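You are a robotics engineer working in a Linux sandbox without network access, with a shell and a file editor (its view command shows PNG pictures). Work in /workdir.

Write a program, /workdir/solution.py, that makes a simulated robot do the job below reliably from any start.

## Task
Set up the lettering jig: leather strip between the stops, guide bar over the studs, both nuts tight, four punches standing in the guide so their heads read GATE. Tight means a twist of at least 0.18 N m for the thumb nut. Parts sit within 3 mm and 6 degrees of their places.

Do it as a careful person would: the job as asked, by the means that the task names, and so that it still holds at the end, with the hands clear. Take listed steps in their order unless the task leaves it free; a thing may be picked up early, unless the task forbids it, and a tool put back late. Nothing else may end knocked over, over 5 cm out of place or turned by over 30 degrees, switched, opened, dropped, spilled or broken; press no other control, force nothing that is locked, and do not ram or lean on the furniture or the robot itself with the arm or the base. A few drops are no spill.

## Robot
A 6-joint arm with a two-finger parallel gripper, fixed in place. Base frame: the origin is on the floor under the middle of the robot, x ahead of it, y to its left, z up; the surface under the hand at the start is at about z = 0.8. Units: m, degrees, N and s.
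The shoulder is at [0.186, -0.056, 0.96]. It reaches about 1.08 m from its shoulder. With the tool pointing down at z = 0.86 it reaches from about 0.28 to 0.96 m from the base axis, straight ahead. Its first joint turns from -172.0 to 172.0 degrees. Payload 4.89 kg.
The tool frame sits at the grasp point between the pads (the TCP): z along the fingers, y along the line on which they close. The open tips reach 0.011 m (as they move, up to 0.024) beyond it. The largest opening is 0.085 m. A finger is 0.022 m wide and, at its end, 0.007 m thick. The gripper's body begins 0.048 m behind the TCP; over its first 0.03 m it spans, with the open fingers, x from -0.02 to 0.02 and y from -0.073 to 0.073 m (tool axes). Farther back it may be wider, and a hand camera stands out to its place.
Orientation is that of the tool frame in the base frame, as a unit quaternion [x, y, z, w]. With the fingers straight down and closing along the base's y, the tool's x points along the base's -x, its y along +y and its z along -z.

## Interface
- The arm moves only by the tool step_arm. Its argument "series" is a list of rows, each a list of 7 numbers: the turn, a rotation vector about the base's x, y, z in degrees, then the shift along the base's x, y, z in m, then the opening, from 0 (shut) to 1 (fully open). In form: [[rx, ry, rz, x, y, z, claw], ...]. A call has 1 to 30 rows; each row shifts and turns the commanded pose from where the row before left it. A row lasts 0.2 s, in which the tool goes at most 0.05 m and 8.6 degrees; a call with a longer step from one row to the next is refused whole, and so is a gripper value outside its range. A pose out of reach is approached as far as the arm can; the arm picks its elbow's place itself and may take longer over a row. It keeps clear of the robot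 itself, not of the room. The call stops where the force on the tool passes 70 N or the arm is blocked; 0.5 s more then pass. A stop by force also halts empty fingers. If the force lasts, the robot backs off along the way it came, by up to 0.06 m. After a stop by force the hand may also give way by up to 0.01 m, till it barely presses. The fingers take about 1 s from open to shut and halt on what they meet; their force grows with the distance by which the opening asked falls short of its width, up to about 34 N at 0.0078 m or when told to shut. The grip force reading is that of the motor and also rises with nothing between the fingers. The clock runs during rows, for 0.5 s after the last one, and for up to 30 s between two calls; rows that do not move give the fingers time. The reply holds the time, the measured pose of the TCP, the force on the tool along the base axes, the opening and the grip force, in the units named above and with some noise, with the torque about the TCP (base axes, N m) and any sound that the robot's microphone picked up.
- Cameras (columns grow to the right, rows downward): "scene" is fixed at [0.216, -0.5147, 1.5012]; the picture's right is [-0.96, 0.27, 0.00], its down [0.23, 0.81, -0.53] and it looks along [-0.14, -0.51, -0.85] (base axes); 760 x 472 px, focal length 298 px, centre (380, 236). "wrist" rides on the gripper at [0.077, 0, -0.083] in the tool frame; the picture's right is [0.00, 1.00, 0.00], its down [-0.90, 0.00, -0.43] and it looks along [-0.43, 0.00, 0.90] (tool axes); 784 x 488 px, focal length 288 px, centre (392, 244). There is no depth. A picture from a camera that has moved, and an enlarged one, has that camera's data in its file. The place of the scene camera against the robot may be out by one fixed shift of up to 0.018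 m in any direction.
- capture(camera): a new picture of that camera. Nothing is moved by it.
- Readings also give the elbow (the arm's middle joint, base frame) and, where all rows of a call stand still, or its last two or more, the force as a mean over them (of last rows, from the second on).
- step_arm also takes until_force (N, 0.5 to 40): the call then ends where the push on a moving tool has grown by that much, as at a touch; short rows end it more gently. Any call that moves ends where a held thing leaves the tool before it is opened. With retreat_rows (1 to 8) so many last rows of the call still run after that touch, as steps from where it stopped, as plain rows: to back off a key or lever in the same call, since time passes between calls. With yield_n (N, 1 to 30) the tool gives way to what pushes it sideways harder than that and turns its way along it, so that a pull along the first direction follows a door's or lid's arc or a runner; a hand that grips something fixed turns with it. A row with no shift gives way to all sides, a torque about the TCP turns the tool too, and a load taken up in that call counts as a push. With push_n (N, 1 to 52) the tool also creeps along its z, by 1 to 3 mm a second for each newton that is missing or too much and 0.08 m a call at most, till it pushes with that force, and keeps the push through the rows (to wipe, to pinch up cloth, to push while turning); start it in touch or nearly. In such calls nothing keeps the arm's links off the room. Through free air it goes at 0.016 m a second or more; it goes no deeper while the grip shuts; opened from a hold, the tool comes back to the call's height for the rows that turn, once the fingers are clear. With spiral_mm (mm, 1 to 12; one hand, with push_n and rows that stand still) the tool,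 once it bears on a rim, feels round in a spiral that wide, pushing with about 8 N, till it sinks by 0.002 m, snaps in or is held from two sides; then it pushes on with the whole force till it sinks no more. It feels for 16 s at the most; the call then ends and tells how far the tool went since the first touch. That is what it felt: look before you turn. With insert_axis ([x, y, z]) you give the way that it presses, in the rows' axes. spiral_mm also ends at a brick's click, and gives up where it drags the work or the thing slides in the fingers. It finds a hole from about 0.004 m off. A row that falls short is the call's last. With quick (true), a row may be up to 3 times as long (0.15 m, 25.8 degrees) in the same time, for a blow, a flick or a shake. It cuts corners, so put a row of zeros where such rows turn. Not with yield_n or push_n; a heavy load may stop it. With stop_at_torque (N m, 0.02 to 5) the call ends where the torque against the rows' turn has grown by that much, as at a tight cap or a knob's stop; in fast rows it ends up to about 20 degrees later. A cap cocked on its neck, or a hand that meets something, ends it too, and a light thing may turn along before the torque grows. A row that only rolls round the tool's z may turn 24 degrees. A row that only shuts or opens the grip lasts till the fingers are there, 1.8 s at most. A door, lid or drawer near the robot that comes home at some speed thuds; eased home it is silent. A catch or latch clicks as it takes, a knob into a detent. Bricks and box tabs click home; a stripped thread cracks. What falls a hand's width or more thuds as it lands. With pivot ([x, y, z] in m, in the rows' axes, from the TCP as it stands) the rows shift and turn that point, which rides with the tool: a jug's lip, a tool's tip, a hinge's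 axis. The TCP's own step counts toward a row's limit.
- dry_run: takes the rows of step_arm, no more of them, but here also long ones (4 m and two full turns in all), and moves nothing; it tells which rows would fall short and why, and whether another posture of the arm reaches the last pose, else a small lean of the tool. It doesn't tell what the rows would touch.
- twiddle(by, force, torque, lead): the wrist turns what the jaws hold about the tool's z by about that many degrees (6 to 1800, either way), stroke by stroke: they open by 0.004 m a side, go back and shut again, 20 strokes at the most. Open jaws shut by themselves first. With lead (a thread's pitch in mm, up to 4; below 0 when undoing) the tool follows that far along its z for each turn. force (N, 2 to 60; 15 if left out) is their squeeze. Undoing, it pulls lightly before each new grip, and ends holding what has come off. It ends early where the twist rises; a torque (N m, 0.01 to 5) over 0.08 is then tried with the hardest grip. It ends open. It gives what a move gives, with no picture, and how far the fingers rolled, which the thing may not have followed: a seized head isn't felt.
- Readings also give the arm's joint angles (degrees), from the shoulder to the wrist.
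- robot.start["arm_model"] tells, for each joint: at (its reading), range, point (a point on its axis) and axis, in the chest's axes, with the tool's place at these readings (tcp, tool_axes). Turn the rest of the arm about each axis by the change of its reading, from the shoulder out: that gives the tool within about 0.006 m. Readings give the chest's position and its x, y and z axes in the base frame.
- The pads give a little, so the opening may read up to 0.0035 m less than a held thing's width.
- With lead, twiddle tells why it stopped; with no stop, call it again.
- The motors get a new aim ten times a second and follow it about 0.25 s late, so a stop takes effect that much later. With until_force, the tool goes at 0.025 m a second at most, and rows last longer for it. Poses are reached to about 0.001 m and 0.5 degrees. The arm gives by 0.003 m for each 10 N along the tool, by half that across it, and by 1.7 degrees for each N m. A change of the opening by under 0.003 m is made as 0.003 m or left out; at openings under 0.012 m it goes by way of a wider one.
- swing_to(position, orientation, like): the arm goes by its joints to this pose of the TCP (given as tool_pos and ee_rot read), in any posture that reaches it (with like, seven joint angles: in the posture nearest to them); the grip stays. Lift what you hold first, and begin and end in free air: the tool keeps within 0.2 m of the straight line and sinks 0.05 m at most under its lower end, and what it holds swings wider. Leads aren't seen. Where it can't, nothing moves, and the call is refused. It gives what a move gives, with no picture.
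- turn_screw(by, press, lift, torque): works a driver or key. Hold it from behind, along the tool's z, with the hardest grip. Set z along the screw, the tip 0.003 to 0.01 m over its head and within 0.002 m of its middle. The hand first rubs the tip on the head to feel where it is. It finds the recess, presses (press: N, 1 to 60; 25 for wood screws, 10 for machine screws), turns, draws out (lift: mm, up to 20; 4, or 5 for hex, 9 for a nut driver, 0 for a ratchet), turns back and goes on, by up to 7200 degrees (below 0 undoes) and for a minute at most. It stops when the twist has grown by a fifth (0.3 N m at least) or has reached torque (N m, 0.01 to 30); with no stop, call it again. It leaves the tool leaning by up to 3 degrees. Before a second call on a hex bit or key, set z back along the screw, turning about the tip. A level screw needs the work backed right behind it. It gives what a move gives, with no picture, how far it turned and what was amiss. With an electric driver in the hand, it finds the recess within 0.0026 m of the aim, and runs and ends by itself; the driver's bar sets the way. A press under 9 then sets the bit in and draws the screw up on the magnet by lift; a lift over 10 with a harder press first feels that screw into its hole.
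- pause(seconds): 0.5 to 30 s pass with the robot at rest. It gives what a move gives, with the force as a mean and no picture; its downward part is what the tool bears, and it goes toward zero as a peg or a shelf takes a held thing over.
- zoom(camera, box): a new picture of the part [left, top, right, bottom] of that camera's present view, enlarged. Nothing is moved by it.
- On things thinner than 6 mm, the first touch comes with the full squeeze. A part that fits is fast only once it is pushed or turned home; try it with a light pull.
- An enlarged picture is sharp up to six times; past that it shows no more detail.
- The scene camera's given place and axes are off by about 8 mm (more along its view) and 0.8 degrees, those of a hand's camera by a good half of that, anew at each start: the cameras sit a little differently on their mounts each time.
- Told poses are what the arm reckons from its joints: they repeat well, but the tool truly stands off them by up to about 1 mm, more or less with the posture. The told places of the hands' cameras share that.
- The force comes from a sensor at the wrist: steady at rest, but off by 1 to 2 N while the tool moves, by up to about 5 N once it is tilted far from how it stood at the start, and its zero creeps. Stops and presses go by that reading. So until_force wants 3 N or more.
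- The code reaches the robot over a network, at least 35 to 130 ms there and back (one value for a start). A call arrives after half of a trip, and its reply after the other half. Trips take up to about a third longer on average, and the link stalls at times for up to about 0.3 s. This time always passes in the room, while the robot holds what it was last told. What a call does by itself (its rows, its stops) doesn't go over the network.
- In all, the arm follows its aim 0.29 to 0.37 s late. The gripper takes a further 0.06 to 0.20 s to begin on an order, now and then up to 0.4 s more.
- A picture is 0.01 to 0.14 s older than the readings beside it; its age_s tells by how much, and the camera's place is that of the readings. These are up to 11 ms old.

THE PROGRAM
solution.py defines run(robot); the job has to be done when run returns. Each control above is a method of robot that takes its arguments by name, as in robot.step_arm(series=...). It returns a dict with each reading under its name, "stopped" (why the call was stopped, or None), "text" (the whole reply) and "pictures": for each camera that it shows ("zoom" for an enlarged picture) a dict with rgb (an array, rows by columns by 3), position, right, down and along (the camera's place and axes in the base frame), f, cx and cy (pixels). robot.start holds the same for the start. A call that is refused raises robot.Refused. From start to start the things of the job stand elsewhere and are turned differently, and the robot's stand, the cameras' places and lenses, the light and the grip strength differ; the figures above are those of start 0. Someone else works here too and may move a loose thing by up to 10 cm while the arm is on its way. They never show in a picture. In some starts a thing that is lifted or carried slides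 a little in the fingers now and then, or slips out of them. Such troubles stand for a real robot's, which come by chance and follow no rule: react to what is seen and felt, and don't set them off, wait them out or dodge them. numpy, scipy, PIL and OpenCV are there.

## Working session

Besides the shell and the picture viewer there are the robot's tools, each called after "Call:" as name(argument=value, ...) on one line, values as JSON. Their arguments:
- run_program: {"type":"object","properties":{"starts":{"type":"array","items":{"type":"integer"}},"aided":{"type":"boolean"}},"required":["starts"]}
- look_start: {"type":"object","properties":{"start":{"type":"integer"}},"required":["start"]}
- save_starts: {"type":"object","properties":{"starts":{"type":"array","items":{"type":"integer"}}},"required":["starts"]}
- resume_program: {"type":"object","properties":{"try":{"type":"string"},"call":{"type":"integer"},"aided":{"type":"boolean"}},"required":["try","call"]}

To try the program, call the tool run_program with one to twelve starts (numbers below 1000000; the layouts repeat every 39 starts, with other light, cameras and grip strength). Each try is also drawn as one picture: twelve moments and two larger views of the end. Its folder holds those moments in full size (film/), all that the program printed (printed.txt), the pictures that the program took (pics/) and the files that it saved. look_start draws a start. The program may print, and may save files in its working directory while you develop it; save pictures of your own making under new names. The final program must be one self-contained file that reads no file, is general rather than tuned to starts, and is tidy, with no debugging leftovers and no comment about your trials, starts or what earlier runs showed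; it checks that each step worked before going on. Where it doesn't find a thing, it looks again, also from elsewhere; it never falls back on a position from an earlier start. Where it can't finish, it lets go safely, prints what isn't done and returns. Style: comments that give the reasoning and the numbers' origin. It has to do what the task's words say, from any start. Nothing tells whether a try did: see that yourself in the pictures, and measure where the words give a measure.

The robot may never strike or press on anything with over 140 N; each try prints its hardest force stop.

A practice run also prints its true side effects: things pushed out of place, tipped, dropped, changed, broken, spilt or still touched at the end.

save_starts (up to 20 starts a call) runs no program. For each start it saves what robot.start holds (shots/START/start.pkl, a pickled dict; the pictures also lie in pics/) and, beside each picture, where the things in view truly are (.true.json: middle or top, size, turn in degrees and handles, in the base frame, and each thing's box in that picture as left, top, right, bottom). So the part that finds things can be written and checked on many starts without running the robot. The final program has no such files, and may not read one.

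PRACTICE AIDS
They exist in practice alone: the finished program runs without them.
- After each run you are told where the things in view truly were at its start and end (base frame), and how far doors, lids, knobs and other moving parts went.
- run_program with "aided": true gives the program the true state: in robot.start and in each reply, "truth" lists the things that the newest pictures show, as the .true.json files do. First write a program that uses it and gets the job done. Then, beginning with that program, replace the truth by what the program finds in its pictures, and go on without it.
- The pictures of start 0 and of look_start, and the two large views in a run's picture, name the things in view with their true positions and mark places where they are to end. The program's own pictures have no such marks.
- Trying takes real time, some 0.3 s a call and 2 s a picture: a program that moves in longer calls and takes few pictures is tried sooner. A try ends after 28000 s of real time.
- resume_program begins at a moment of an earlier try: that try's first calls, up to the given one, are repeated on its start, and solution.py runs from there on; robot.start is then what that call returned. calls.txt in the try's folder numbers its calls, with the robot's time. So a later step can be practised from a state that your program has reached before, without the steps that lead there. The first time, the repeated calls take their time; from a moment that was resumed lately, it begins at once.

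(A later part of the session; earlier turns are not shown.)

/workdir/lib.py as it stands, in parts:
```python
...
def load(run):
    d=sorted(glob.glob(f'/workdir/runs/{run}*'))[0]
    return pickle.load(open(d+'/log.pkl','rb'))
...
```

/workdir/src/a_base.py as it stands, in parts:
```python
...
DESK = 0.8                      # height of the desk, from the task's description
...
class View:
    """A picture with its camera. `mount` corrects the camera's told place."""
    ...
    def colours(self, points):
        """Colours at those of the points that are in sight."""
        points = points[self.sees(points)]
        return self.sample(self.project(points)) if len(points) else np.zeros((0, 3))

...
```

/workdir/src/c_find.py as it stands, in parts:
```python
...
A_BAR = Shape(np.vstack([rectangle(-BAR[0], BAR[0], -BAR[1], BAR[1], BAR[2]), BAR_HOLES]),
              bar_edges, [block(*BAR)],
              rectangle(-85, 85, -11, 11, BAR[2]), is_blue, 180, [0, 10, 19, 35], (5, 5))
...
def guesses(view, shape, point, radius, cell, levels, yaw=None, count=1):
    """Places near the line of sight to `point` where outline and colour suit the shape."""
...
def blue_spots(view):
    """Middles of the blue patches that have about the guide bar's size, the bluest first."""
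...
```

Call:
save_starts(starts=[1040,1041,1042,1043,1044,1045,1046,1047,1048,1049,1050,1051,1052,1053,1054,1055,1056,1057,1058,1059])

```text
shots/1040: start.pkl, pics/000_scene.true.json, pics/000_wrist.true.json
shots/1041: start.pkl, pics/000_scene.true.json, pics/000_wrist.true.json
shots/1042: start.pkl, pics/000_scene.true.json, pics/000_wrist.true.json
shots/1043: start.pkl, pics/000_scene.true.json, pics/000_wrist.true.json
shots/1044: start.pkl, pics/000_scene.true.json, pics/000_wrist.true.json
shots/1045: start.pkl, pics/000_scene.true.json, pics/000_wrist.true.json
shots/1046: start.pkl, pics/000_scene.true.json, pics/000_wrist.true.json
shots/1047: start.pkl, pics/000_scene.true.json, pics/000_wrist.true.json
shots/1048: start.pkl, pics/000_scene.true.json, pics/000_wrist.true.json
shots/1049: start.pkl, pics/000_scene.true.json, pics/000_wrist.true.json
shots/1050: start.pkl, pics/000_scene.true.json, pics/000_wrist.true.json
shots/1051: start.pkl, pics/000_scene.true.json, pics/000_wrist.true.json
shots/1052: start.pkl, pics/000_scene.true.json, pics/000_wrist.true.json
shots/1053: start.pkl, pics/000_scene.true.json, pics/000_wrist.true.json
shots/1054: start.pkl, pics/000_scene.true.json, pics/000_wrist.true.json
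shots/1055: start.pkl, pics/000_scene.true.json, pics/000_wrist.true.json
shots/1056: start.pkl, pics/000_scene.true.json, pics/000_wrist.true.json
shots/1057: start.pkl, pics/000_scene.true.json, pics/000_wrist.true.json
shots/1058: start.pkl, pics/000_scene.true.json, pics/000_wrist.true.json
shots/1059: start.pkl, pics/000_scene.true.json, pics/000_wrist.true.json
```

Call:
save_starts(starts=[1060,1061,1062,1063,1064,1065,1066,1067,1068,1069,1070,1071,1072,1073,1074,1075,1076,1077,1078,1079])

```text
shots/1060: start.pkl, pics/000_scene.true.json, pics/000_wrist.true.json
shots/1061: start.pkl, pics/000_scene.true.json, pics/000_wrist.true.json
shots/1062: start.pkl, pics/000_scene.true.json, pics/000_wrist.true.json
shots/1063: start.pkl, pics/000_scene.true.json, pics/000_wrist.true.json
shots/1064: start.pkl, pics/000_scene.true.json, pics/000_wrist.true.json
shots/1065: start.pkl, pics/000_scene.true.json, pics/000_wrist.true.json
shots/1066: start.pkl, pics/000_scene.true.json, pics/000_wrist.true.json
shots/1067: start.pkl, pics/000_scene.true.json, pics/000_wrist.true.json
shots/1068: start.pkl, pics/000_scene.true.json, pics/000_wrist.true.json
shots/1069: start.pkl, pics/000_scene.true.json, pics/000_wrist.true.json
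shots/1070: start.pkl, pics/000_scene.true.json, pics/000_wrist.true.json
shots/1071: start.pkl, pics/000_scene.true.json, pics/000_wrist.true.json
shots/1072: start.pkl, pics/000_scene.true.json, pics/000_wrist.true.json
shots/1073: start.pkl, pics/000_scene.true.json, pics/000_wrist.true.json
shots/1074: start.pkl, pics/000_scene.true.json, pics/000_wrist.true.json
shots/1075: start.pkl, pics/000_scene.true.json, pics/000_wrist.true.json
shots/1076: start.pkl, pics/000_scene.true.json, pics/000_wrist.true.json
shots/1077: start.pkl, pics/000_scene.true.json, pics/000_wrist.true.json
shots/1078: start.pkl, pics/000_scene.true.json, pics/000_wrist.true.json
shots/1079: start.pkl, pics/000_scene.true.json, pics/000_wrist.true.json
```

Call:
save_starts(starts=[1080,1081,1082,1083,1084,1085,1086,1087,1088,1089,1090,1091,1092,1093,1094,1095,1096,1097,1098,1099])

```text
shots/1080: start.pkl, pics/000_scene.true.json, pics/000_wrist.true.json
shots/1081: start.pkl, pics/000_scene.true.json, pics/000_wrist.true.json
shots/1082: start.pkl, pics/000_scene.true.json, pics/000_wrist.true.json
shots/1083: start.pkl, pics/000_scene.true.json, pics/000_wrist.true.json
shots/1084: start.pkl, pics/000_scene.true.json, pics/000_wrist.true.json
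shots/1085: start.pkl, pics/000_scene.true.json, pics/000_wrist.true.json
shots/1086: start.pkl, pics/000_scene.true.json, pics/000_wrist.true.json
shots/1087: start.pkl, pics/000_scene.true.json, pics/000_wrist.true.json
shots/1088: start.pkl, pics/000_scene.true.json, pics/000_wrist.true.json
shots/1089: start.pkl, pics/000_scene.true.json, pics/000_wrist.true.json
shots/1090: start.pkl, pics/000_scene.true.json, pics/000_wrist.true.json
shots/1091: start.pkl, pics/000_scene.true.json, pics/000_wrist.true.json
shots/1092: start.pkl, pics/000_scene.true.json, pics/000_wrist.true.json
shots/1093: start.pkl, pics/000_scene.true.json, pics/000_wrist.true.json
shots/1094: start.pkl, pics/000_scene.true.json, pics/000_wrist.true.json
shots/1095: start.pkl, pics/000_scene.true.json, pics/000_wrist.true.json
shots/1096: start.pkl, pics/000_scene.true.json, pics/000_wrist.true.json
shots/1097: start.pkl, pics/000_scene.true.json, pics/000_wrist.true.json
shots/1098: start.pkl, pics/000_scene.true.json, pics/000_wrist.true.json
shots/1099: start.pkl, pics/000_scene.true.json, pics/000_wrist.true.json
```

Call:
save_starts(starts=[1100,1101,1102,1103,1104,1105,1106,1107,1108,1109,1110,1111,1112,1113,1114,1115,1116,1117,1118,1119])

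```text
shots/1100: start.pkl, pics/000_scene.true.json, pics/000_wrist.true.json
shots/1101: start.pkl, pics/000_scene.true.json, pics/000_wrist.true.json
shots/1102: start.pkl, pics/000_scene.true.json, pics/000_wrist.true.json
shots/1103: start.pkl, pics/000_scene.true.json, pics/000_wrist.true.json
shots/1104: start.pkl, pics/000_scene.true.json, pics/000_wrist.true.json
shots/1105: start.pkl, pics/000_scene.true.json, pics/000_wrist.true.json
shots/1106: start.pkl, pics/000_scene.true.json, pics/000_wrist.true.json
shots/1107: start.pkl, pics/000_scene.true.json, pics/000_wrist.true.json
shots/1108: start.pkl, pics/000_scene.true.json, pics/000_wrist.true.json
shots/1109: start.pkl, pics/000_scene.true.json, pics/000_wrist.true.json
shots/1110: start.pkl, pics/000_scene.true.json, pics/000_wrist.true.json
shots/1111: start.pkl, pics/000_scene.true.json, pics/000_wrist.true.json
shots/1112: start.pkl, pics/000_scene.true.json, pics/000_wrist.true.json
shots/1113: start.pkl, pics/000_scene.true.json, pics/000_wrist.true.json
shots/1114: start.pkl, pics/000_scene.true.json, pics/000_wrist.true.json
shots/1115: start.pkl, pics/000_scene.true.json, pics/000_wrist.true.json
shots/1116: start.pkl, pics/000_scene.true.json, pics/000_wrist.true.json
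shots/1117: start.pkl, pics/000_scene.true.json, pics/000_wrist.true.json
shots/1118: start.pkl, pics/000_scene.true.json, pics/000_wrist.true.json
shots/1119: start.pkl, pics/000_scene.true.json, pics/000_wrist.true.json
```

Call:
save_starts(starts=[1120,1121,1122,1123,1124,1125,1126,1127,1128,1129,1130,1131,1132,1133,1134,1135,1136,1137,1138,1139])

```text
shots/1120: start.pkl, pics/000_scene.true.json, pics/000_wrist.true.json
shots/1121: start.pkl, pics/000_scene.true.json, pics/000_wrist.true.json
shots/1122: start.pkl, pics/000_scene.true.json, pics/000_wrist.true.json
shots/1123: start.pkl, pics/000_scene.true.json, pics/000_wrist.true.json
shots/1124: start.pkl, pics/000_scene.true.json, pics/000_wrist.true.json
shots/1125: start.pkl, pics/000_scene.true.json, pics/000_wrist.true.json
shots/1126: start.pkl, pics/000_scene.true.json, pics/000_wrist.true.json
shots/1127: start.pkl, pics/000_scene.true.json, pics/000_wrist.true.json
shots/1128: start.pkl, pics/000_scene.true.json, pics/000_wrist.true.json
shots/1129: start.pkl, pics/000_scene.true.json, pics/000_wrist.true.json
shots/1130: start.pkl, pics/000_scene.true.json, pics/000_wrist.true.json
shots/1131: start.pkl, pics/000_scene.true.json, pics/000_wrist.true.json
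shots/1132: start.pkl, pics/000_scene.true.json, pics/000_wrist.true.json
shots/1133: start.pkl, pics/000_scene.true.json, pics/000_wrist.true.json
shots/1134: start.pkl, pics/000_scene.true.json, pics/000_wrist.true.json
shots/1135: start.pkl, pics/000_scene.true.json, pics/000_wrist.true.json
shots/1136: start.pkl, pics/000_scene.true.json, pics/000_wrist.true.json
shots/1137: start.pkl, pics/000_scene.true.json, pics/000_wrist.true.json
shots/1138: start.pkl, pics/000_scene.true.json, pics/000_wrist.true.json
shots/1139: start.pkl, pics/000_scene.true.json, pics/000_wrist.true.json
```

Call:
save_starts(starts=[1140,1141,1142,1143,1144,1145,1146,1147,1148,1149,1150,1151,1152,1153,1154,1155,1156,1157,1158,1159])

```text
shots/1140: start.pkl, pics/000_scene.true.json, pics/000_wrist.true.json
shots/1141: start.pkl, pics/000_scene.true.json, pics/000_wrist.true.json
shots/1142: start.pkl, pics/000_scene.true.json, pics/000_wrist.true.json
shots/1143: start.pkl, pics/000_scene.true.json, pics/000_wrist.true.json
shots/1144: start.pkl, pics/000_scene.true.json, pics/000_wrist.true.json
shots/1145: start.pkl, pics/000_scene.true.json, pics/000_wrist.true.json
shots/1146: start.pkl, pics/000_scene.true.json, pics/000_wrist.true.json
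shots/1147: start.pkl, pics/000_scene.true.json, pics/000_wrist.true.json
shots/1148: start.pkl, pics/000_scene.true.json, pics/000_wrist.true.json
shots/1149: start.pkl, pics/000_scene.true.json, pics/000_wrist.true.json
shots/1150: start.pkl, pics/000_scene.true.json, pics/000_wrist.true.json
shots/1151: start.pkl, pics/000_scene.true.json, pics/000_wrist.true.json
shots/1152: start.pkl, pics/000_scene.true.json, pics/000_wrist.true.json
shots/1153: start.pkl, pics/000_scene.true.json, pics/000_wrist.true.json
shots/1154: start.pkl, pics/000_scene.true.json, pics/000_wrist.true.json
shots/1155: start.pkl, pics/000_scene.true.json, pics/000_wrist.true.json
shots/1156: start.pkl, pics/000_scene.true.json, pics/000_wrist.true.json
shots/1157: start.pkl, pics/000_scene.true.json, pics/000_wrist.true.json
shots/1158: start.pkl, pics/000_scene.true.json, pics/000_wrist.true.json
shots/1159: start.pkl, pics/000_scene.true.json, pics/000_wrist.true.json
```

```bash
cd /workdir && cat > t62.py <<'E'
from lib import *
import json
R={}; nobar=[]
for k in range(1000,1160):
    S=pickle.load(open(f'shots/{k}/start.pkl','rb'))
    T={t['name']:t for c in('scene','wrist') for t in json.load(open(f'shots/{k}/pics/000_{c}.true.json'))['things']}
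    w,s=View(S['pictures']['wrist']),View(S['pictures']['scene'])
    def wood(v,pts=None):
        c=v.smooth.reshape(-1,3) if pts is None else v.colours(pts)
        c=c[(c[:,0]>1.15*c[:,1])&(c[:,1]>1.25*c[:,2])]
        return c if len(c)>20 else np.full((1,3),np.nan)
    g=w.rgb.mean(2); hp=g-cv2.GaussianBlur(g,(0,0),1.2); noise=np.median(np.abs(hp))
    gr=lambda im:np.percentile(np.hypot(cv2.Sobel(im,-1,1,0),cv2.Sobel(im,-1,0,1)),99.5)
    sharp=gr(g)/gr(cv2.GaussianBlur(g,(0,0),1.5))
    c=np.median(wood(w),0)
    j=np.array(T.get('lettering jig',T.get('guide bar'))['centre']); pts=np.array([[j[0]+a,j[1]+b,DESK] for a in np.linspace(-.2,.2,30) for b in np.linspace(-.2,.2,30)])
    cs=wood(s,pts)[:,0]
    R[k]=[c[0],c[0]/c[1],c[1]/c[2],noise,noise/c[0],sharp,w.f,*np.percentile(cs,[10,90])]
    found=[g for v in (w,s) for p in blue_spots(v) for g in guesses(v,A_BAR,p,.03,.002,[DESK])]
    found=[T_ for sc,T_ in sorted(found,key=lambda g:-g[0]) if sc>.55][:2]
    if 'guide bar' not in T or not any(np.linalg.norm(f[:2,3]-T['guide bar']['centre'][:2])<.06 for f in found): nobar.append(k)
K=np.array(list(R)); A=np.array(list(R.values()))
for i,n in enumerate('bright r/g g/b noise relnoise sharp f dark10 light90'.split()):
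    o=np.argsort(A[:,i]); o=o[~np.isnan(A[o,i])]
    print(n,'med %.3g'%np.nanmedian(A[:,i]),*['%d:%.3g'%(K[m],A[m,i]) for m in (*o[:3],*o[-3:])])
print('no bar',nobar)
E
python3 t62.py
```

```text
bright med 148 1017:97.1 1134:98.8 1061:108 1141:213 1063:213 1159:221
r/g med 1.32 1076:1.22 1128:1.22 1011:1.23 1082:1.42 1086:1.48 1062:1.59
g/b med 1.57 1089:1.34 1047:1.34 1131:1.36 1092:1.75 1104:1.79 1009:1.87
noise med 1.28 1011:0.58 1146:0.627 1038:0.678 1131:2.26 1135:2.36 1089:2.36
relnoise med 0.0087 1159:0.00343 1011:0.00352 1137:0.00409 1041:0.0163 1121:0.0179 1131:0.0194
sharp med 1.94 1099:1.47 1001:1.49 1017:1.55 1070:2.65 1042:2.66 1045:2.76
f med 288 1000:288 1001:288 1002:288 1157:288 1158:288 1159:288
dark10 med 111 1152:61.7 1127:65 1072:72.7 1025:155 1039:164 1089:210
light90 med 178 1152:97.7 1119:122 1044:126 1103:254 1021:254 1089:255
no bar [1000, 1030, 1064, 1108]
```

```bash
cd /workdir && ls && cat build.sh && wc -l src/*.py solution.py && diff <(cat final_a.py) solution.py && echo same
```

```text
__pycache__
build.sh
dev0.py
dr.sh
drops.py
e1.py
e2.py
e3.py
e4.py
e5.py
ed.py
ends.py
ev.sh
exp1.py
exp2.py
exp3.py
final_a.py
lib.py
m2.py
meas.py
mont.py
ortho.py
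pics
pp.py
runs
sh.py
sheet.py
shots
show.py
solution.py
src
src_011
src_018
src_019
src_027
src_028
src_030
src_035
start0
t1.py
t10.py
t11.py
t12.py
t2.py
t20.py
t3.py
t30.py
t31.py
t32.py
t33.py
t34.py
t35.py
t36.py
t37.py
t38.py
t4.py
t40.py
t41.py
t42.py
t43.py
t44.py
t45.py
t46.py
t47.py
t48.py
t49.py
t5.py
t50.py
t51.py
t52.py
t53.py
t54.py
t55.py
t56.py
t57.py
t58.py
t59.py
t6.py
t60.py
t61.py
t62.py
t7.py
t8.py
t9.py
tab.py
tl.py
tq.sh
tr.sh
v
x_d.py
x_drop.py
x_e.py
x_f.py
x_r.py
x_s.py
x_tight.py
#!/bin/sh
cd /workdir; if [ "$1" = final ]; then cat src/[a-y]_*.py > solution.py; else cat src/[a-z]_*.py "$@" > solution.py; fi; python3 -m py_compile solution.py && wc -l solution.py
   273 src/a_base.py
   349 src/b_parts.py
   392 src/c_find.py
   231 src/d_hand.py
   322 src/e_bench.py
   475 src/f_handle.py
   279 src/g_job.py
    76 src/z_dev.py
  2320 solution.py
  4717 total
same
```

```bash
cd /workdir && ./build.sh final && cp solution.py final_b.py && diff final_a.py final_b.py; ./build.sh; cat src/z_dev.py; cat ev.sh
```

```text
2321 solution.py
824c824,825
<     there = (is_clear(views, shape, fit) and fit.pose[2, 3] > DESK - 0.012
---
>     # Nothing lies under the desk; but the bar may seem to until the camera is calibrated on it.
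>     there = (is_clear(views, shape, fit) and (shape is A_BAR or fit.pose[2, 3] > DESK - 0.012)
1526,1527c1527,1528
<         """The camera sits up to some 8 mm off its told place. Views of the bar from all
<         round agree only with the true one."""
---
>         """The camera may sit a centimetre or two off its told place. Views of the bar from
>         all round agree only with the true one."""
1535,1536c1536,1537
<                 views.append(self.look(corners(bulk(bar), 0.025), "bar"))
<                 singles.append(measure(views[-1:], bar, 0.025))
---
>                 views.append(self.look(corners(bulk(bar), 0.03), "bar"))
>                 singles.append(measure(views[-1:], bar, 0.05))
2397 solution.py

# ================= DEV =================
import pickle as _pk, traceback as _tb, functools as _ft
np.set_printoptions(suppress=True, linewidth=220, precision=2)
_LOG=[]; _F=open('dev.txt','w'); _H=[None]
def _d(*a): print(('%6.1f'%_H[0].reply['clock']) if _H[0] else '',*a,file=_F,flush=True)
def ps(T): return f"[{T[0,3]*1e3:.1f} {T[1,3]*1e3:.1f} {T[2,3]*1e3:.1f} y{yaw_of(T):.1f} t{tilt_of(T):.1f}]"
def pv(T): return str(np.r_[Rotation.from_matrix(T[:3,:3]).as_rotvec(degrees=True),T[:3,3]*1e3].round(1))
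def _wrap(owner,name,after=None,before=None):
    f=owner[name] if isinstance(owner,dict) else getattr(owner,name)
    @_ft.wraps(f)
    def g(*a,**k):
        if before: before(*a,**k)
        r=f(*a,**k)
        if after: after(r,*a,**k)
        return r
    if isinstance(owner,dict): owner[name]=g
    else: setattr(owner,name,g)
def _sn(s): return [k for k,v in globals().items() if v is s][0]
def _looked(v,self,*a,**k):
    pic=dict(position=v.told[:3,3],right=v.told[:3,0],down=v.told[:3,1],along=v.told[:3,2],f=v.f,cx=v.centre[0]+.5,cy=v.centre[1]+.5,rgb=cv2.imencode('.jpg',v.rgb.astype(np.uint8),[cv2.IMWRITE_JPEG_QUALITY,97,cv2.IMWRITE_JPEG_SAMPLING_FACTOR,cv2.IMWRITE_JPEG_SAMPLING_FACTOR_444])[1])
    _LOG.append(dict(tag=_tb.extract_stack()[-4].name,pic=pic,pose=self.pose,opening=self.opening,mount=self.mount,blockers=[tuple(b) for b in v.blockers],fits=[],truth=getattr(self,'truth',None)))
    v.idx=len(_LOG)-1
_wrap(Hand,'look',_looked)
def _noted(_,self,r):
    self.reply=r; _H[0]=self
    if 'out of reach' in r['text']: _d('   SHORT',r['text'].split('out of reach')[1].split('\n')[0][34:],ps(self.pose),r['joint angles'])
    if 'truth' in r: self.truth=r['truth']
    if self.stopped: _d('   stop:',self.stopped.replace('stopped in row ','r').replace('the force on the tool changed by as much as was asked','touch').split('; the commanded')[0][:110],ps(self.pose),r['force'],'w%.1f'%(self.opening*1e3))
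_wrap(Hand,'note',_noted)
_last=[None]
def _refined(f,views,model,guess,*a,**k):
    if _last[0] is None or f.support>_last[0].support: _last[0]=f
    for v in views:
        if hasattr(v,'idx'): _LOG[v.idx]['fits'].append((model.__name__,guess,f.pose,f.support,[tuple(b) for b in v.blockers]))
    if _tb.extract_stack()[-3].name in('insert','sight'): _d('  refit',[v.idx for v in views],model.__name__,pv(inv(guess)@f.pose),'s%.2f'%f.support,f.seen)
_wrap(globals(),'refine',_refined)
def _m0(*a,**k): _last[0]=None
def _measured(r,views,near,*a,**k):
    f=_last[0]; _d('  meas',[v.idx for v in views],_sn(near.shape),'OK' if r else 'NO',*(() if f is None else (ps(f.pose),'s%.2f'%f.support,f.seen,'d%.1f'%(apart(f.pose,near.pose)*1e3))))
_wrap(globals(),'measure',_measured,_m0)
_wrap(globals(),'fit_mount',lambda r,*a:_d('mount',pv(r[0]),'%.3f'%r[2]))
_wrap(globals(),'read_letter',lambda r,*a:_d('   letter',r[0],'%.0f'%yaw_of(r[1])))
_wrap(globals(),'offset',lambda r,*a:_d('  offset',np.array(r)))
_wrap(Handler,'check_load',lambda v,s:_d('  held',v.idx,pv(turn(rx=180)@s.held),[round(f[3],2) for f in _LOG[v.idx]['fits']][:1],max([round(f[3],2) for f in _LOG[v.idx]['fits']],default=0)))
_wrap(Handler,'take',lambda r,s,n,g:_d('  took',n,pv(turn(rx=180)@s.held),'w%.1f'%(s.hand.opening*1e3),np.array(posture(g.tool)[:3])*[1,1,1e3],'%.0f+%.0f l%.0f T%.0f'%(g.width*1e3,g.slack*1e3,180-tilt_of(g.tool),tilt_of(g.part)),'' if g.working else 'AUX'))
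_wrap(globals(),'measure_fallen',lambda r,v,s,T:(r or _tb.extract_stack()[-3].name=='inspect') and _d('  fallen',[x.idx for x in v],_sn(s),'OK' if r else 'NO',ps(_last[0].pose),'s%.2f'%_last[0].support,_last[0].seen),_m0)
for _n in ('park','find_head','set_down','let_go'): _wrap(Handler,_n,None,lambda s,*a,_n=_n:_d(' >',_n,*[ps(x) if isinstance(x,np.ndarray) else x for x in a],ps(s.carried(s.hand.pose).pose) if s.load else ''))
_wrap(Handler,'lower',lambda r,s,g,seat,e:_d('  lowered',r,'gap %.1f'%(s.gap(seat)*1e3),pv(inv(g)@s.hand.pose)),lambda s,g,seat,e:_d('  hover',pv(inv(g)@s.hand.pose)))
_wrap(Hand,'twiddle',lambda r,s,*a:_d('  twiddle',np.array(a),r,s.reply['strokes'],ps(s.pose),s.reply['joint angles'][-1]))
def _stepped(r,s,rows,**o):
    if 'push_n' in o: _d('   push:',s.reply['text'].replace('\n',' ')[-260:])
_wrap(Hand,'step',_stepped)
_wrap(Job,'next_step',lambda r,s:_d('==',*((r[0].__name__,r[1]) if r else ('DONE',))))
_wrap(Job,'note_trouble',None,lambda s,t:_d('!!',t,[f.name for f in _tb.extract_tb(t.__traceback__) if f.name!='g'][2:],ps(s.hand.pose)))
_wrap(Bench,'sightings',None,lambda s,n:_d(' search',n))
_wrap(Bench,'rummage',None,lambda s,n,p:_d(' rummage',n,p))
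def _loosetest(_,self,*a):
    h=self.hand
    for name in NUTS:
        mid=self.locate(name).pose[:3,3]; tool=tool_on(flat(mid,yaw_for(mid)),GRIPS[A_NUT])
        self.travel(tool); h.set_opening(.04); h.feel(tool); h.settle(tool); h.set_opening(0); out=[]
        for k in range(12):
            h.step([[0,0,4,0,0,0],[0]*6]); out.append('%.2f/%.0f'%(-h.reply['moment'][2],h.opening*1e4-260))
            if h.reply['moment'][2]<-0.25: break
        _d('  LOOSEN',name,'%.2f'%((mid[2]-0.837)*1e3),' '.join(out)); h.aim=h.pose; h.set_opening(.04)
        self.screw_to(name,TIGHT)
LOOSETEST=0
if LOOSETEST: _wrap(Job,'tighten',_loosetest)
_run=run
def run(robot):
    try: _run(robot)
    except Exception: _d(_tb.format_exc()); print("CRASH")
    finally: _pk.dump((_LOG,robot.start.get('truth')),open('log.pkl','wb'))
_wrap(Job,'strip_is_laid',lambda r,s:_d('  laid',r,'hi %.1f'%(highest(bulk(s.where['strip']))*1e3-819),[t['tilt'] for t in getattr(s.hand,'truth',None) or [] if t['name']=='leather strip']))
_wrap(Handler,'push_out',lambda r,s,n,g:r and _d('  push: out',ps(s.where[n].pose)))
#!/bin/sh
for d in /workdir/runs/$1_*; do echo "--- ${d##*start}"; grep '!!\|DONE\|SHORT\|Error\|search' $d/dev.txt | sed 's/  */ /g' | cut -c1-150 | head -${2:-14}; grep -i "not done\|CRASH" $d/printed.txt; done; date
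```

```bash
cd /workdir && cat src/a_base.py src/d_hand.py
```

```text
"""Sets up the lettering jig: strip, guide bar, two thumb nuts, punches reading GATE.

The parts are measured by fitting models of their edges to pictures from the hand's camera,
which is first calibrated on the guide bar. Before each step the program looks at what is
done and takes the first step that is still needed (Job.next_step). So each step is checked,
and a part that has been moved or has slipped is looked for, stood up and placed again.

Lengths are in metres, angles in degrees, poses are 4 x 4 matrices.
"""
import copy
import itertools
import re
from collections import Counter, namedtuple
from contextlib import suppress

import cv2
import numpy as np
from scipy.spatial.transform import Rotation

MM = 1e-3
DESK = 0.8                      # height of the desk, from the task's description


# ---------------------------------------------------------------- geometry

def pose(position=(0, 0, 0), rotation=None):
    T = np.eye(4)
    T[:3, 3] = position
    if rotation is not None:
        T[:3, :3] = rotation
    return T


def turn(rx=0.0, ry=0.0, rz=0.0):
    return pose(rotation=Rotation.from_rotvec([rx, ry, rz], degrees=True).as_matrix())


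def shift(x=0.0, y=0.0, z=0.0):
    return pose((x, y, z))


def flat(position, yaw):
    return pose(position) @ turn(rz=yaw)


def downward(position, yaw):
    """Tool pose with the fingers straight down and the camera's side towards yaw."""
    return flat(position, yaw) @ turn(rx=180)


def nudge(v):
    """Pose from a rotation vector (degrees) and a shift (mm)."""
    return pose(np.asarray(v[3:]) * MM) @ turn(*v[:3])


def inv(T):
    return np.linalg.inv(T)


def carry(T, points):
    return np.asarray(points) @ T[:3, :3].T + T[:3, 3]


def unit(v):
    return v / np.linalg.norm(v, axis=-1, keepdims=True)


def wrap(angle, period=360.0):
    return (angle + period / 2) % period - period / 2


def bearing(v):
    return float(np.degrees(np.arctan2(v[1], v[0])))


def heading(yaw):
    return np.array([np.cos(np.radians(yaw)), np.sin(np.radians(yaw)), 0.0])


def about(pivot, rotation):
    """The motion that turns things about this point."""
    return pose(pivot) @ rotation @ pose(-np.asarray(pivot))


def yaw_of(T):
    return bearing(T[:3, 0])


def tilt_of(T):
    return float(np.degrees(np.arccos(np.clip(T[2, 2], -1, 1))))


def aligned(T, yaw, period):
    """The same pose of a symmetric part, told with its x as near to `yaw` as can be."""
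    off = yaw - yaw_of(T)
    return T @ turn(rz=period * round(off / period) if period else off)


def turn_between(A, B):
    """Rotation vector, about the base axes, that takes pose A to pose B."""
    return Rotation.from_matrix(B[:3, :3] @ A[:3, :3].T).as_rotvec(degrees=True)


def swing(a, b):
    """Rotation vector of the shortest turn from direction a to direction b."""
    axis = np.cross(a, b)
    sine = np.linalg.norm(axis)
    return axis / max(sine, 1e-9) * np.degrees(np.arctan2(sine, np.dot(a, b)))


def apart(A, B):
    """Distance between two poses, seen from above."""
    return float(np.linalg.norm(A[:2, 3] - B[:2, 3]))


Box = namedtuple("Box", "pose lo hi")


def box(lo, hi, at=np.eye(4)):
    """Box from two opposite corners in mm."""
    return Box(at, np.minimum(lo, hi) * MM, np.maximum(lo, hi) * MM)


def placed(T, boxes):
    return [Box(T @ b.pose, b.lo, b.hi) for b in boxes]


def corners(boxes, margin=0.0):
    return np.vstack([carry(b.pose, list(itertools.product(*zip(b.lo - margin, b.hi + margin))))
                      for b in boxes])


def lowest(boxes):
    return corners(boxes)[:, 2].min()


def highest(boxes):
    return corners(boxes)[:, 2].max()


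def filled(boxes, step=0.004):
    """Points all through the boxes."""
    grids = [np.meshgrid(*(np.linspace(lo, hi, int((hi - lo) / step) + 2)
                           for lo, hi in zip(b.lo, b.hi))) for b in boxes]
    return np.vstack([carry(b.pose, np.reshape(g, (3, -1)).T) for b, g in zip(boxes, grids)])


def clearance(points, boxes):
    """Each point's distance to the nearest of the boxes; negative inside one."""
    least = np.ones(len(points))
    for b in boxes:
        local = carry(inv(b.pose), points)
        out = np.maximum(b.lo - local, local - b.hi)
        gaps = np.linalg.norm(np.maximum(out, 0), axis=1) + np.minimum(out.max(1), 0)
        least = np.minimum(least, gaps)
    return least


def hidden(eye, points, boxes):
    """Which points lie behind (or inside) any of the boxes, seen from the eye."""
    out = np.zeros(len(points), bool)
    for b in boxes:
        to_box = inv(b.pose)
        start = carry(to_box, eye)
        ray = carry(to_box, points) - start
        ray[np.abs(ray) < 1e-9] = 1e-9
        # Shrunk a little, so that a box does not hide its own edges.
        t0, t1 = (b.lo + 0.3 * MM - start) / ray, (b.hi - 0.3 * MM - start) / ray
        enter, leave = np.minimum(t0, t1).max(1), np.maximum(t0, t1).min(1)
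        out |= (enter < leave) & (enter < 1) & (leave > 0)
    return out


# Maps have cells of 4 mm and go 1.4 m each way from the base; PLAN holds the cells' places.
CELL, CELLS = 0.004, 350
PLAN = np.dstack(np.meshgrid(*[np.arange(-CELLS, CELLS + 1) * CELL] * 2, [DESK], indexing="ij"))


def cells_of(points):
    index = np.rint(points[..., :2] / CELL).astype(int).clip(-CELLS, CELLS) + CELLS
    return index[..., 0], index[..., 1]


def relief(boxes, floor=DESK):
    """Map of the boxes' heights."""
    heights = np.full(PLAN.shape[:2], floor, np.float32)
    if boxes:
        points = filled(boxes, 0.003)
        np.maximum.at(heights, cells_of(points), points[:, 2])
    return heights


def room_in(free):
    """Map of the distance to the nearest cell that is not free."""
    return cv2.distanceTransform(free.astype(np.uint8), cv2.DIST_L2, 5) * CELL


def beside(boxes):
    """Map of the distance from the boxes, seen from above."""
    return room_in(relief(boxes) < DESK + MM)


def enclosed(area):
    """Map of the convex hull of an area."""
    hull = cv2.convexHull(np.argwhere(area)[:, ::-1].astype(np.int32))
    return cv2.fillConvexPoly(np.zeros(area.shape, np.uint8), hull, 1) > 0


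def widened(image, cells):
    return cv2.dilate(image, cv2.getStructuringElement(cv2.MORPH_ELLIPSE, (2 * cells + 1,) * 2))


# ---------------------------------------------------------------- pictures

class View:
    """A picture with its camera. `mount` corrects the camera's told place."""

    def __init__(self, picture, mount=np.eye(4), blockers=()):
        axes = np.column_stack([picture["right"], picture["down"], picture["along"]])
        self.told = pose(picture["position"], Rotation.from_matrix(axes).as_matrix())
        self.camera = self.told @ mount
        self.f = float(picture["f"])
        # cx and cy count from the picture's corner, array indices from a pixel's middle.
        self.centre = np.array([picture["cx"], picture["cy"]]) - 0.5
        self.rgb = np.asarray(picture["rgb"], np.float32)
        self.smooth = cv2.GaussianBlur(self.rgb, (0, 0), 0.8)
        self.size = np.array(self.rgb.shape[1::-1])
        self.blockers = list(blockers)

    @property
    def eye(self):
        return self.camera[:3, 3]

    def behind(self, boxes):
        """The same view, knowing that these boxes hide things too."""
        view = copy.copy(self)
        view.blockers = self.blockers + list(boxes)
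        return view

    def project(self, points):
        q = (np.asarray(points) - self.eye) @ self.camera[:3, :3]
        return q[..., :2] / np.maximum(q[..., 2:], 1e-6) * self.f + self.centre

    def onto(self, pixels, z):
        """Where the rays through these pixels meet the level z."""
        q = (np.asarray(pixels, float) - self.centre) / self.f
        ray = np.concatenate([q, np.ones_like(q[..., :1])], -1) @ self.camera[:3, :3].T
        return self.eye + ray * (z - self.eye[2]) / np.minimum(ray[..., 2:], -1e-6)

    def inside(self, pixels, margin=2):
        return ((pixels >= margin) & (pixels < self.size - margin)).all(-1)

    def sees(self, points):
        return self.inside(self.project(points)) & ~hidden(self.eye, points, self.blockers)

    def sample(self, pixels):
        grid = np.clip(pixels, -9, 9999).astype(np.float32).reshape(len(pixels), -1, 2)
        colours = cv2.remap(self.smooth, grid, None, cv2.INTER_LINEAR,
                            borderMode=cv2.BORDER_REPLICATE)
        return colours.reshape(*pixels.shape[:-1], 3)

    def colours(self, points):
        """Colours at those of the points that are in sight."""
        points = points[self.sees(points)]
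        return self.sample(self.project(points)) if len(points) else np.zeros((0, 3))

    def pixel_size(self, point):
        return float(np.linalg.norm(point - self.eye)) / self.f


def blueness(rgb):
    """Over 0.25 on the guide bar's paint, around 0 on grey and negative on wood."""
    return (rgb[..., 2] - np.maximum(rgb[..., 0], rgb[..., 1])) / (rgb[..., 2] + 20)


# ---------------------------------------------------------------- the hand

MAX_OPENING = 0.085
ROW_TURN, ROW_SHIFT = 8.5, 0.049    # just under what step_arm allows a row
# The arm's build, from robot.start["arm_model"]: where its first axis meets the shoulder's
# level, how far the wrist stands to the side of that, upper arm plus forearm, the link
# between the two first wrist joints, and the way from there to the TCP.
SHOULDER = np.array([0.06, 0.0, 0.96])
SIDEWAYS, ARM, WRIST_LINK, TOOL = 0.134, 0.817, 0.1, 0.242
SPARE_REACH = 0.008             # keeps the elbow bent by some 16 degrees
FIRST_LIMIT = 107               # further round, dry_run has the arm meet the robot's body


class Trouble(Exception):
    """A step did not work; the message says what was seen or felt."""


class Slip(Trouble):
    """The load has left the fingers."""


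class OutOfReach(Trouble):
    """The arm has stopped short of where it was sent."""


Posture = namedtuple("Posture", "first last spare wrist")


def posture(T):
    """The first and the last joint's angle at tool pose T, the reach to spare, and the
    places of the three wrist joints.

    The last joint reads 0 with the camera towards the robot; its range ends at 175.
    """
    wrist = carry(T, [0, 0, -TOOL]) - SHOULDER
    first = bearing(wrist) - np.degrees(np.arcsin(min(SIDEWAYS / np.hypot(*wrist[:2]), 1)))
    side = heading(first + 90)
    link = unit(np.cross(T[:3, 2], side))
    last = np.degrees(np.arctan2(link @ T[:3, 1], -link @ T[:3, 0]))
    joints = np.cumsum([wrist, -WRIST_LINK * link, -SIDEWAYS * side], 0)
    return Posture(first, last, ARM - np.linalg.norm(joints[2]), joints + SHOULDER)


def is_easy(p):
    return abs(p.first) < FIRST_LIMIT + 2 and abs(p.last) < 165 and p.spare > SPARE_REACH


def yaw_for(point, last=0.0):
    """The yaw of the downward tool over this point at which the last joint reads `last`."""
    return posture(downward(point, 0)).first + 180 - last


def reachable(T, pivot):
    """Pose T, leant about the pivot until the wrist is near enough and not too far round."""
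    outward = bearing(pivot - SHOULDER)
    for _ in range(19):
        p = posture(T)
        if p.spare < SPARE_REACH:
            T = about(pivot, turn(*(2 * heading(outward - 90)))) @ T
        elif abs(p.first) > FIRST_LIMIT:
            T = about(pivot, turn(*(2 * np.sign(p.first) * heading(outward)))) @ T
        else:
            break
    return T


def tip_reach(opening):
    """How far the fingertips stand beyond the TCP: they swing on 57 mm links."""
    return np.sqrt(0.0571 ** 2 - (opening / 2 - 0.0049) ** 2) - 0.0321


# A finger and its links, from the tip back and a little generously (mm): half the width, from
# and to how far outside the pad's face, from and to how far behind the tip.
FINGER = ((12, -0.6, 8.5, -0.6, 39), (12, 4, 12.5, 5.5, 16), (15, 4, 15, 16, 45),
          (20, 1, 30, 35, 70))


def finger_boxes(opening, pieces=FINGER):
    """The fingers in the tool frame."""
    w, tip = opening / 2 / MM, tip_reach(opening) / MM
    return [box((-half, s * (w + inner), tip - front), (half, s * (w + outer), tip - back))
            for half, inner, outer, front, back in pieces for s in (1, -1)]


def pad_boxes(opening):
    return finger_boxes(opening, FINGER[:1])


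# The gripper's body and the camera.
HOUSING = [box((-38, -65, -48), (38, 65, -100)), box((52, -25, -68), (104, 25, -120))]


def hand_boxes(opening):
    return finger_boxes(opening) + HOUSING


class Hand:
    """The arm, its gripper and its camera."""

    def __init__(self, robot):
        self.robot = robot
        self.note(robot.start)
        self.aim = self.pose                # the commanded pose
        self.grip = 1.0                     # the commanded opening, 0 to 1
        self.mount = np.eye(4)              # the camera's error on its mount
        self.wide = View(robot.start["pictures"]["wrist"])
        self.camera = inv(self.pose) @ self.wide.told

    def note(self, reply):
        self.pose = pose(reply["tool_pos"], Rotation.from_quat(reply["ee_rot"]).as_matrix())
        self.opening = reply["grip_width"]
        self.stopped = reply["stopped"] or ""

    def step(self, rows, **options):
        reply = self.robot.step_arm(series=[[*map(float, r), self.grip] for r in rows], **options)
        self.note(reply)
        short = "out of reach" in reply["text"]
        if self.stopped or short or "push_n" in options:
            self.aim = self.pose
        if "held thing left" in self.stopped:
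            raise Slip("a part slipped out of the fingers")
        if short:
            raise OutOfReach("the arm cannot get there")

    def way_to(self, goal, stride):
        """Poses along the straight way. The tool leans straight over too, and rolls in the
        direction that the last joint's range allows."""
        start, end = posture(self.aim), posture(goal)
        lean = swing(self.aim[:3, 2], goal[:3, 2])
        roll = end.last - start.last - wrap(end.first - start.first)
        roll += wrap(yaw_of(inv(turn(*lean) @ self.aim) @ goal) - roll)
        way = goal[:3, 3] - self.aim[:3, 3]
        degrees = np.linalg.norm([roll, *lean])
        n = np.ceil(max(np.linalg.norm(way) / stride, degrees / (ROW_TURN - 0.1), 1))
        return [pose(way * share) @ about(self.aim[:3, 3], turn(*(lean * share)))
                @ self.aim @ turn(rz=roll * share) for share in np.arange(1, n + 1) / n]

    def follow(self, way, **options):
        """Goes through the poses; gives whether it got there without a stop."""
        rows = []
        for a, b in zip([self.aim] + way, way):
            by, to = turn_between(a, b), (b - a)[:3, 3]
            n = 1 + int(max(np.linalg.norm(by) / ROW_TURN, np.linalg.norm(to) / ROW_SHIFT))
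            rows += [np.hstack([by, to]) / n] * n
        for k in range(0, len(rows), 30):
            self.step(rows[k:k + 30], **options)
            if self.stopped:
                return False
        self.aim = way[-1]
        return True

    def fly(self, way):
        """A way through free air; the still row at its end lets the arm catch up."""
        if not self.follow(way + way[-1:]):
            raise Trouble(f"the arm was stopped ({self.stopped})")

    def move(self, goal, stride=0.035):
        self.fly(self.way_to(goal, stride))

    def feel(self, goal, force=4.0, stride=0.005):
        """A slow move that ends at a touch; gives whether there was one."""
        return not self.follow(self.way_to(goal, stride), until_force=force)

    def sink(self, goal, short=0.0025):
        """Feels its way down; gives whether it came within `short` of the goal's height.
        The force reading wavers, so a touch counts only if it is felt again."""
        for _ in range(2):
            if self.pose[2, 3] > goal[2, 3] + 0.007 and self.feel(shift(z=0.006) @ goal):
                continue
            self.settle(shift(z=0.006) @ goal, 0.7)
            if not self.feel(goal, stride=0.002) or self.pose[2, 3] < goal[2, 3] + short:
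                return True
        return False

    def touch_down(self, goal):
        """Feels its way down; gives whether it was stopped twice at the same height."""
        height = np.inf
        while self.feel(goal, stride=0.002):
            if height - self.pose[2, 3] < 0.0015:
                return True
            height = self.pose[2, 3]
        return False

    def settle(self, goal, within=0.5):
        """The joints stick and slip by up to a millimetre, differently at each move: so the
        rest of the way is asked for again until the tool stands `within` so many mm."""
        for _ in range(4):
            if apart(self.pose, goal) < within * MM and abs(turn_between(self.pose, goal)[2]) < 0.4:
                return
            self.aim = self.pose
            self.move(goal)

    def set_opening(self, opening):
        grip = float(np.clip(opening / MAX_OPENING, 0, 1))
        if grip != self.grip:
            self.grip = grip
            self.step([np.zeros(6)])

    def twiddle(self, by, torque, pitch):
        """Turns a nut; gives the twist that stopped it (0 if none did) and the degrees rolled."""
        reply = self.robot.twiddle(by=float(by), force=15, torque=torque, lead=pitch)
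        self.note(reply)
        self.aim, self.grip = self.pose, min(self.opening / MAX_OPENING, 1.0)
        if "hold nothing" in self.stopped:
            raise Trouble("there is no nut between the fingers")
        short = re.search(r"at about ([\d.]+) N m", self.stopped)
        twist = float(short[1]) if short else torque * ("twist" in self.stopped)
        return twist, abs(reply["fingers rolled"])

    def viewpoint(self, target, yaw, distance):
        """Tool pose from which the camera, on the side towards yaw, looks at the target."""
        in_tool = carry(self.camera, [0, 0, distance])
        return reachable(downward(target, yaw) @ pose(-in_tool), target)

    def look(self, points=None):
        """A wrist picture, enlarged as far as it still shows these points."""
        if points is None:
            picture = self.robot.capture(camera="wrist")["pictures"]["wrist"]
        else:
            self.wide.camera = self.pose @ self.camera @ self.mount
            size = self.wide.size
            pixels = np.clip(self.wide.project(points), 0, size)
            # Enlarging more than six times shows no more detail.
            share = np.clip((np.ptp(pixels, axis=0) / size).max(), 1 / 6, 0.99)
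            corner = np.clip((pixels.min(0) + pixels.max(0) - share * size) / 2,
                             0, (1 - share) * size)
            frame = [float(v) for v in (*corner, *(corner + share * size))]
            picture = self.robot.zoom(camera="wrist", box=frame)["pictures"]["zoom"]
        return View(picture, self.mount, placed(self.pose, finger_boxes(self.opening)))
```

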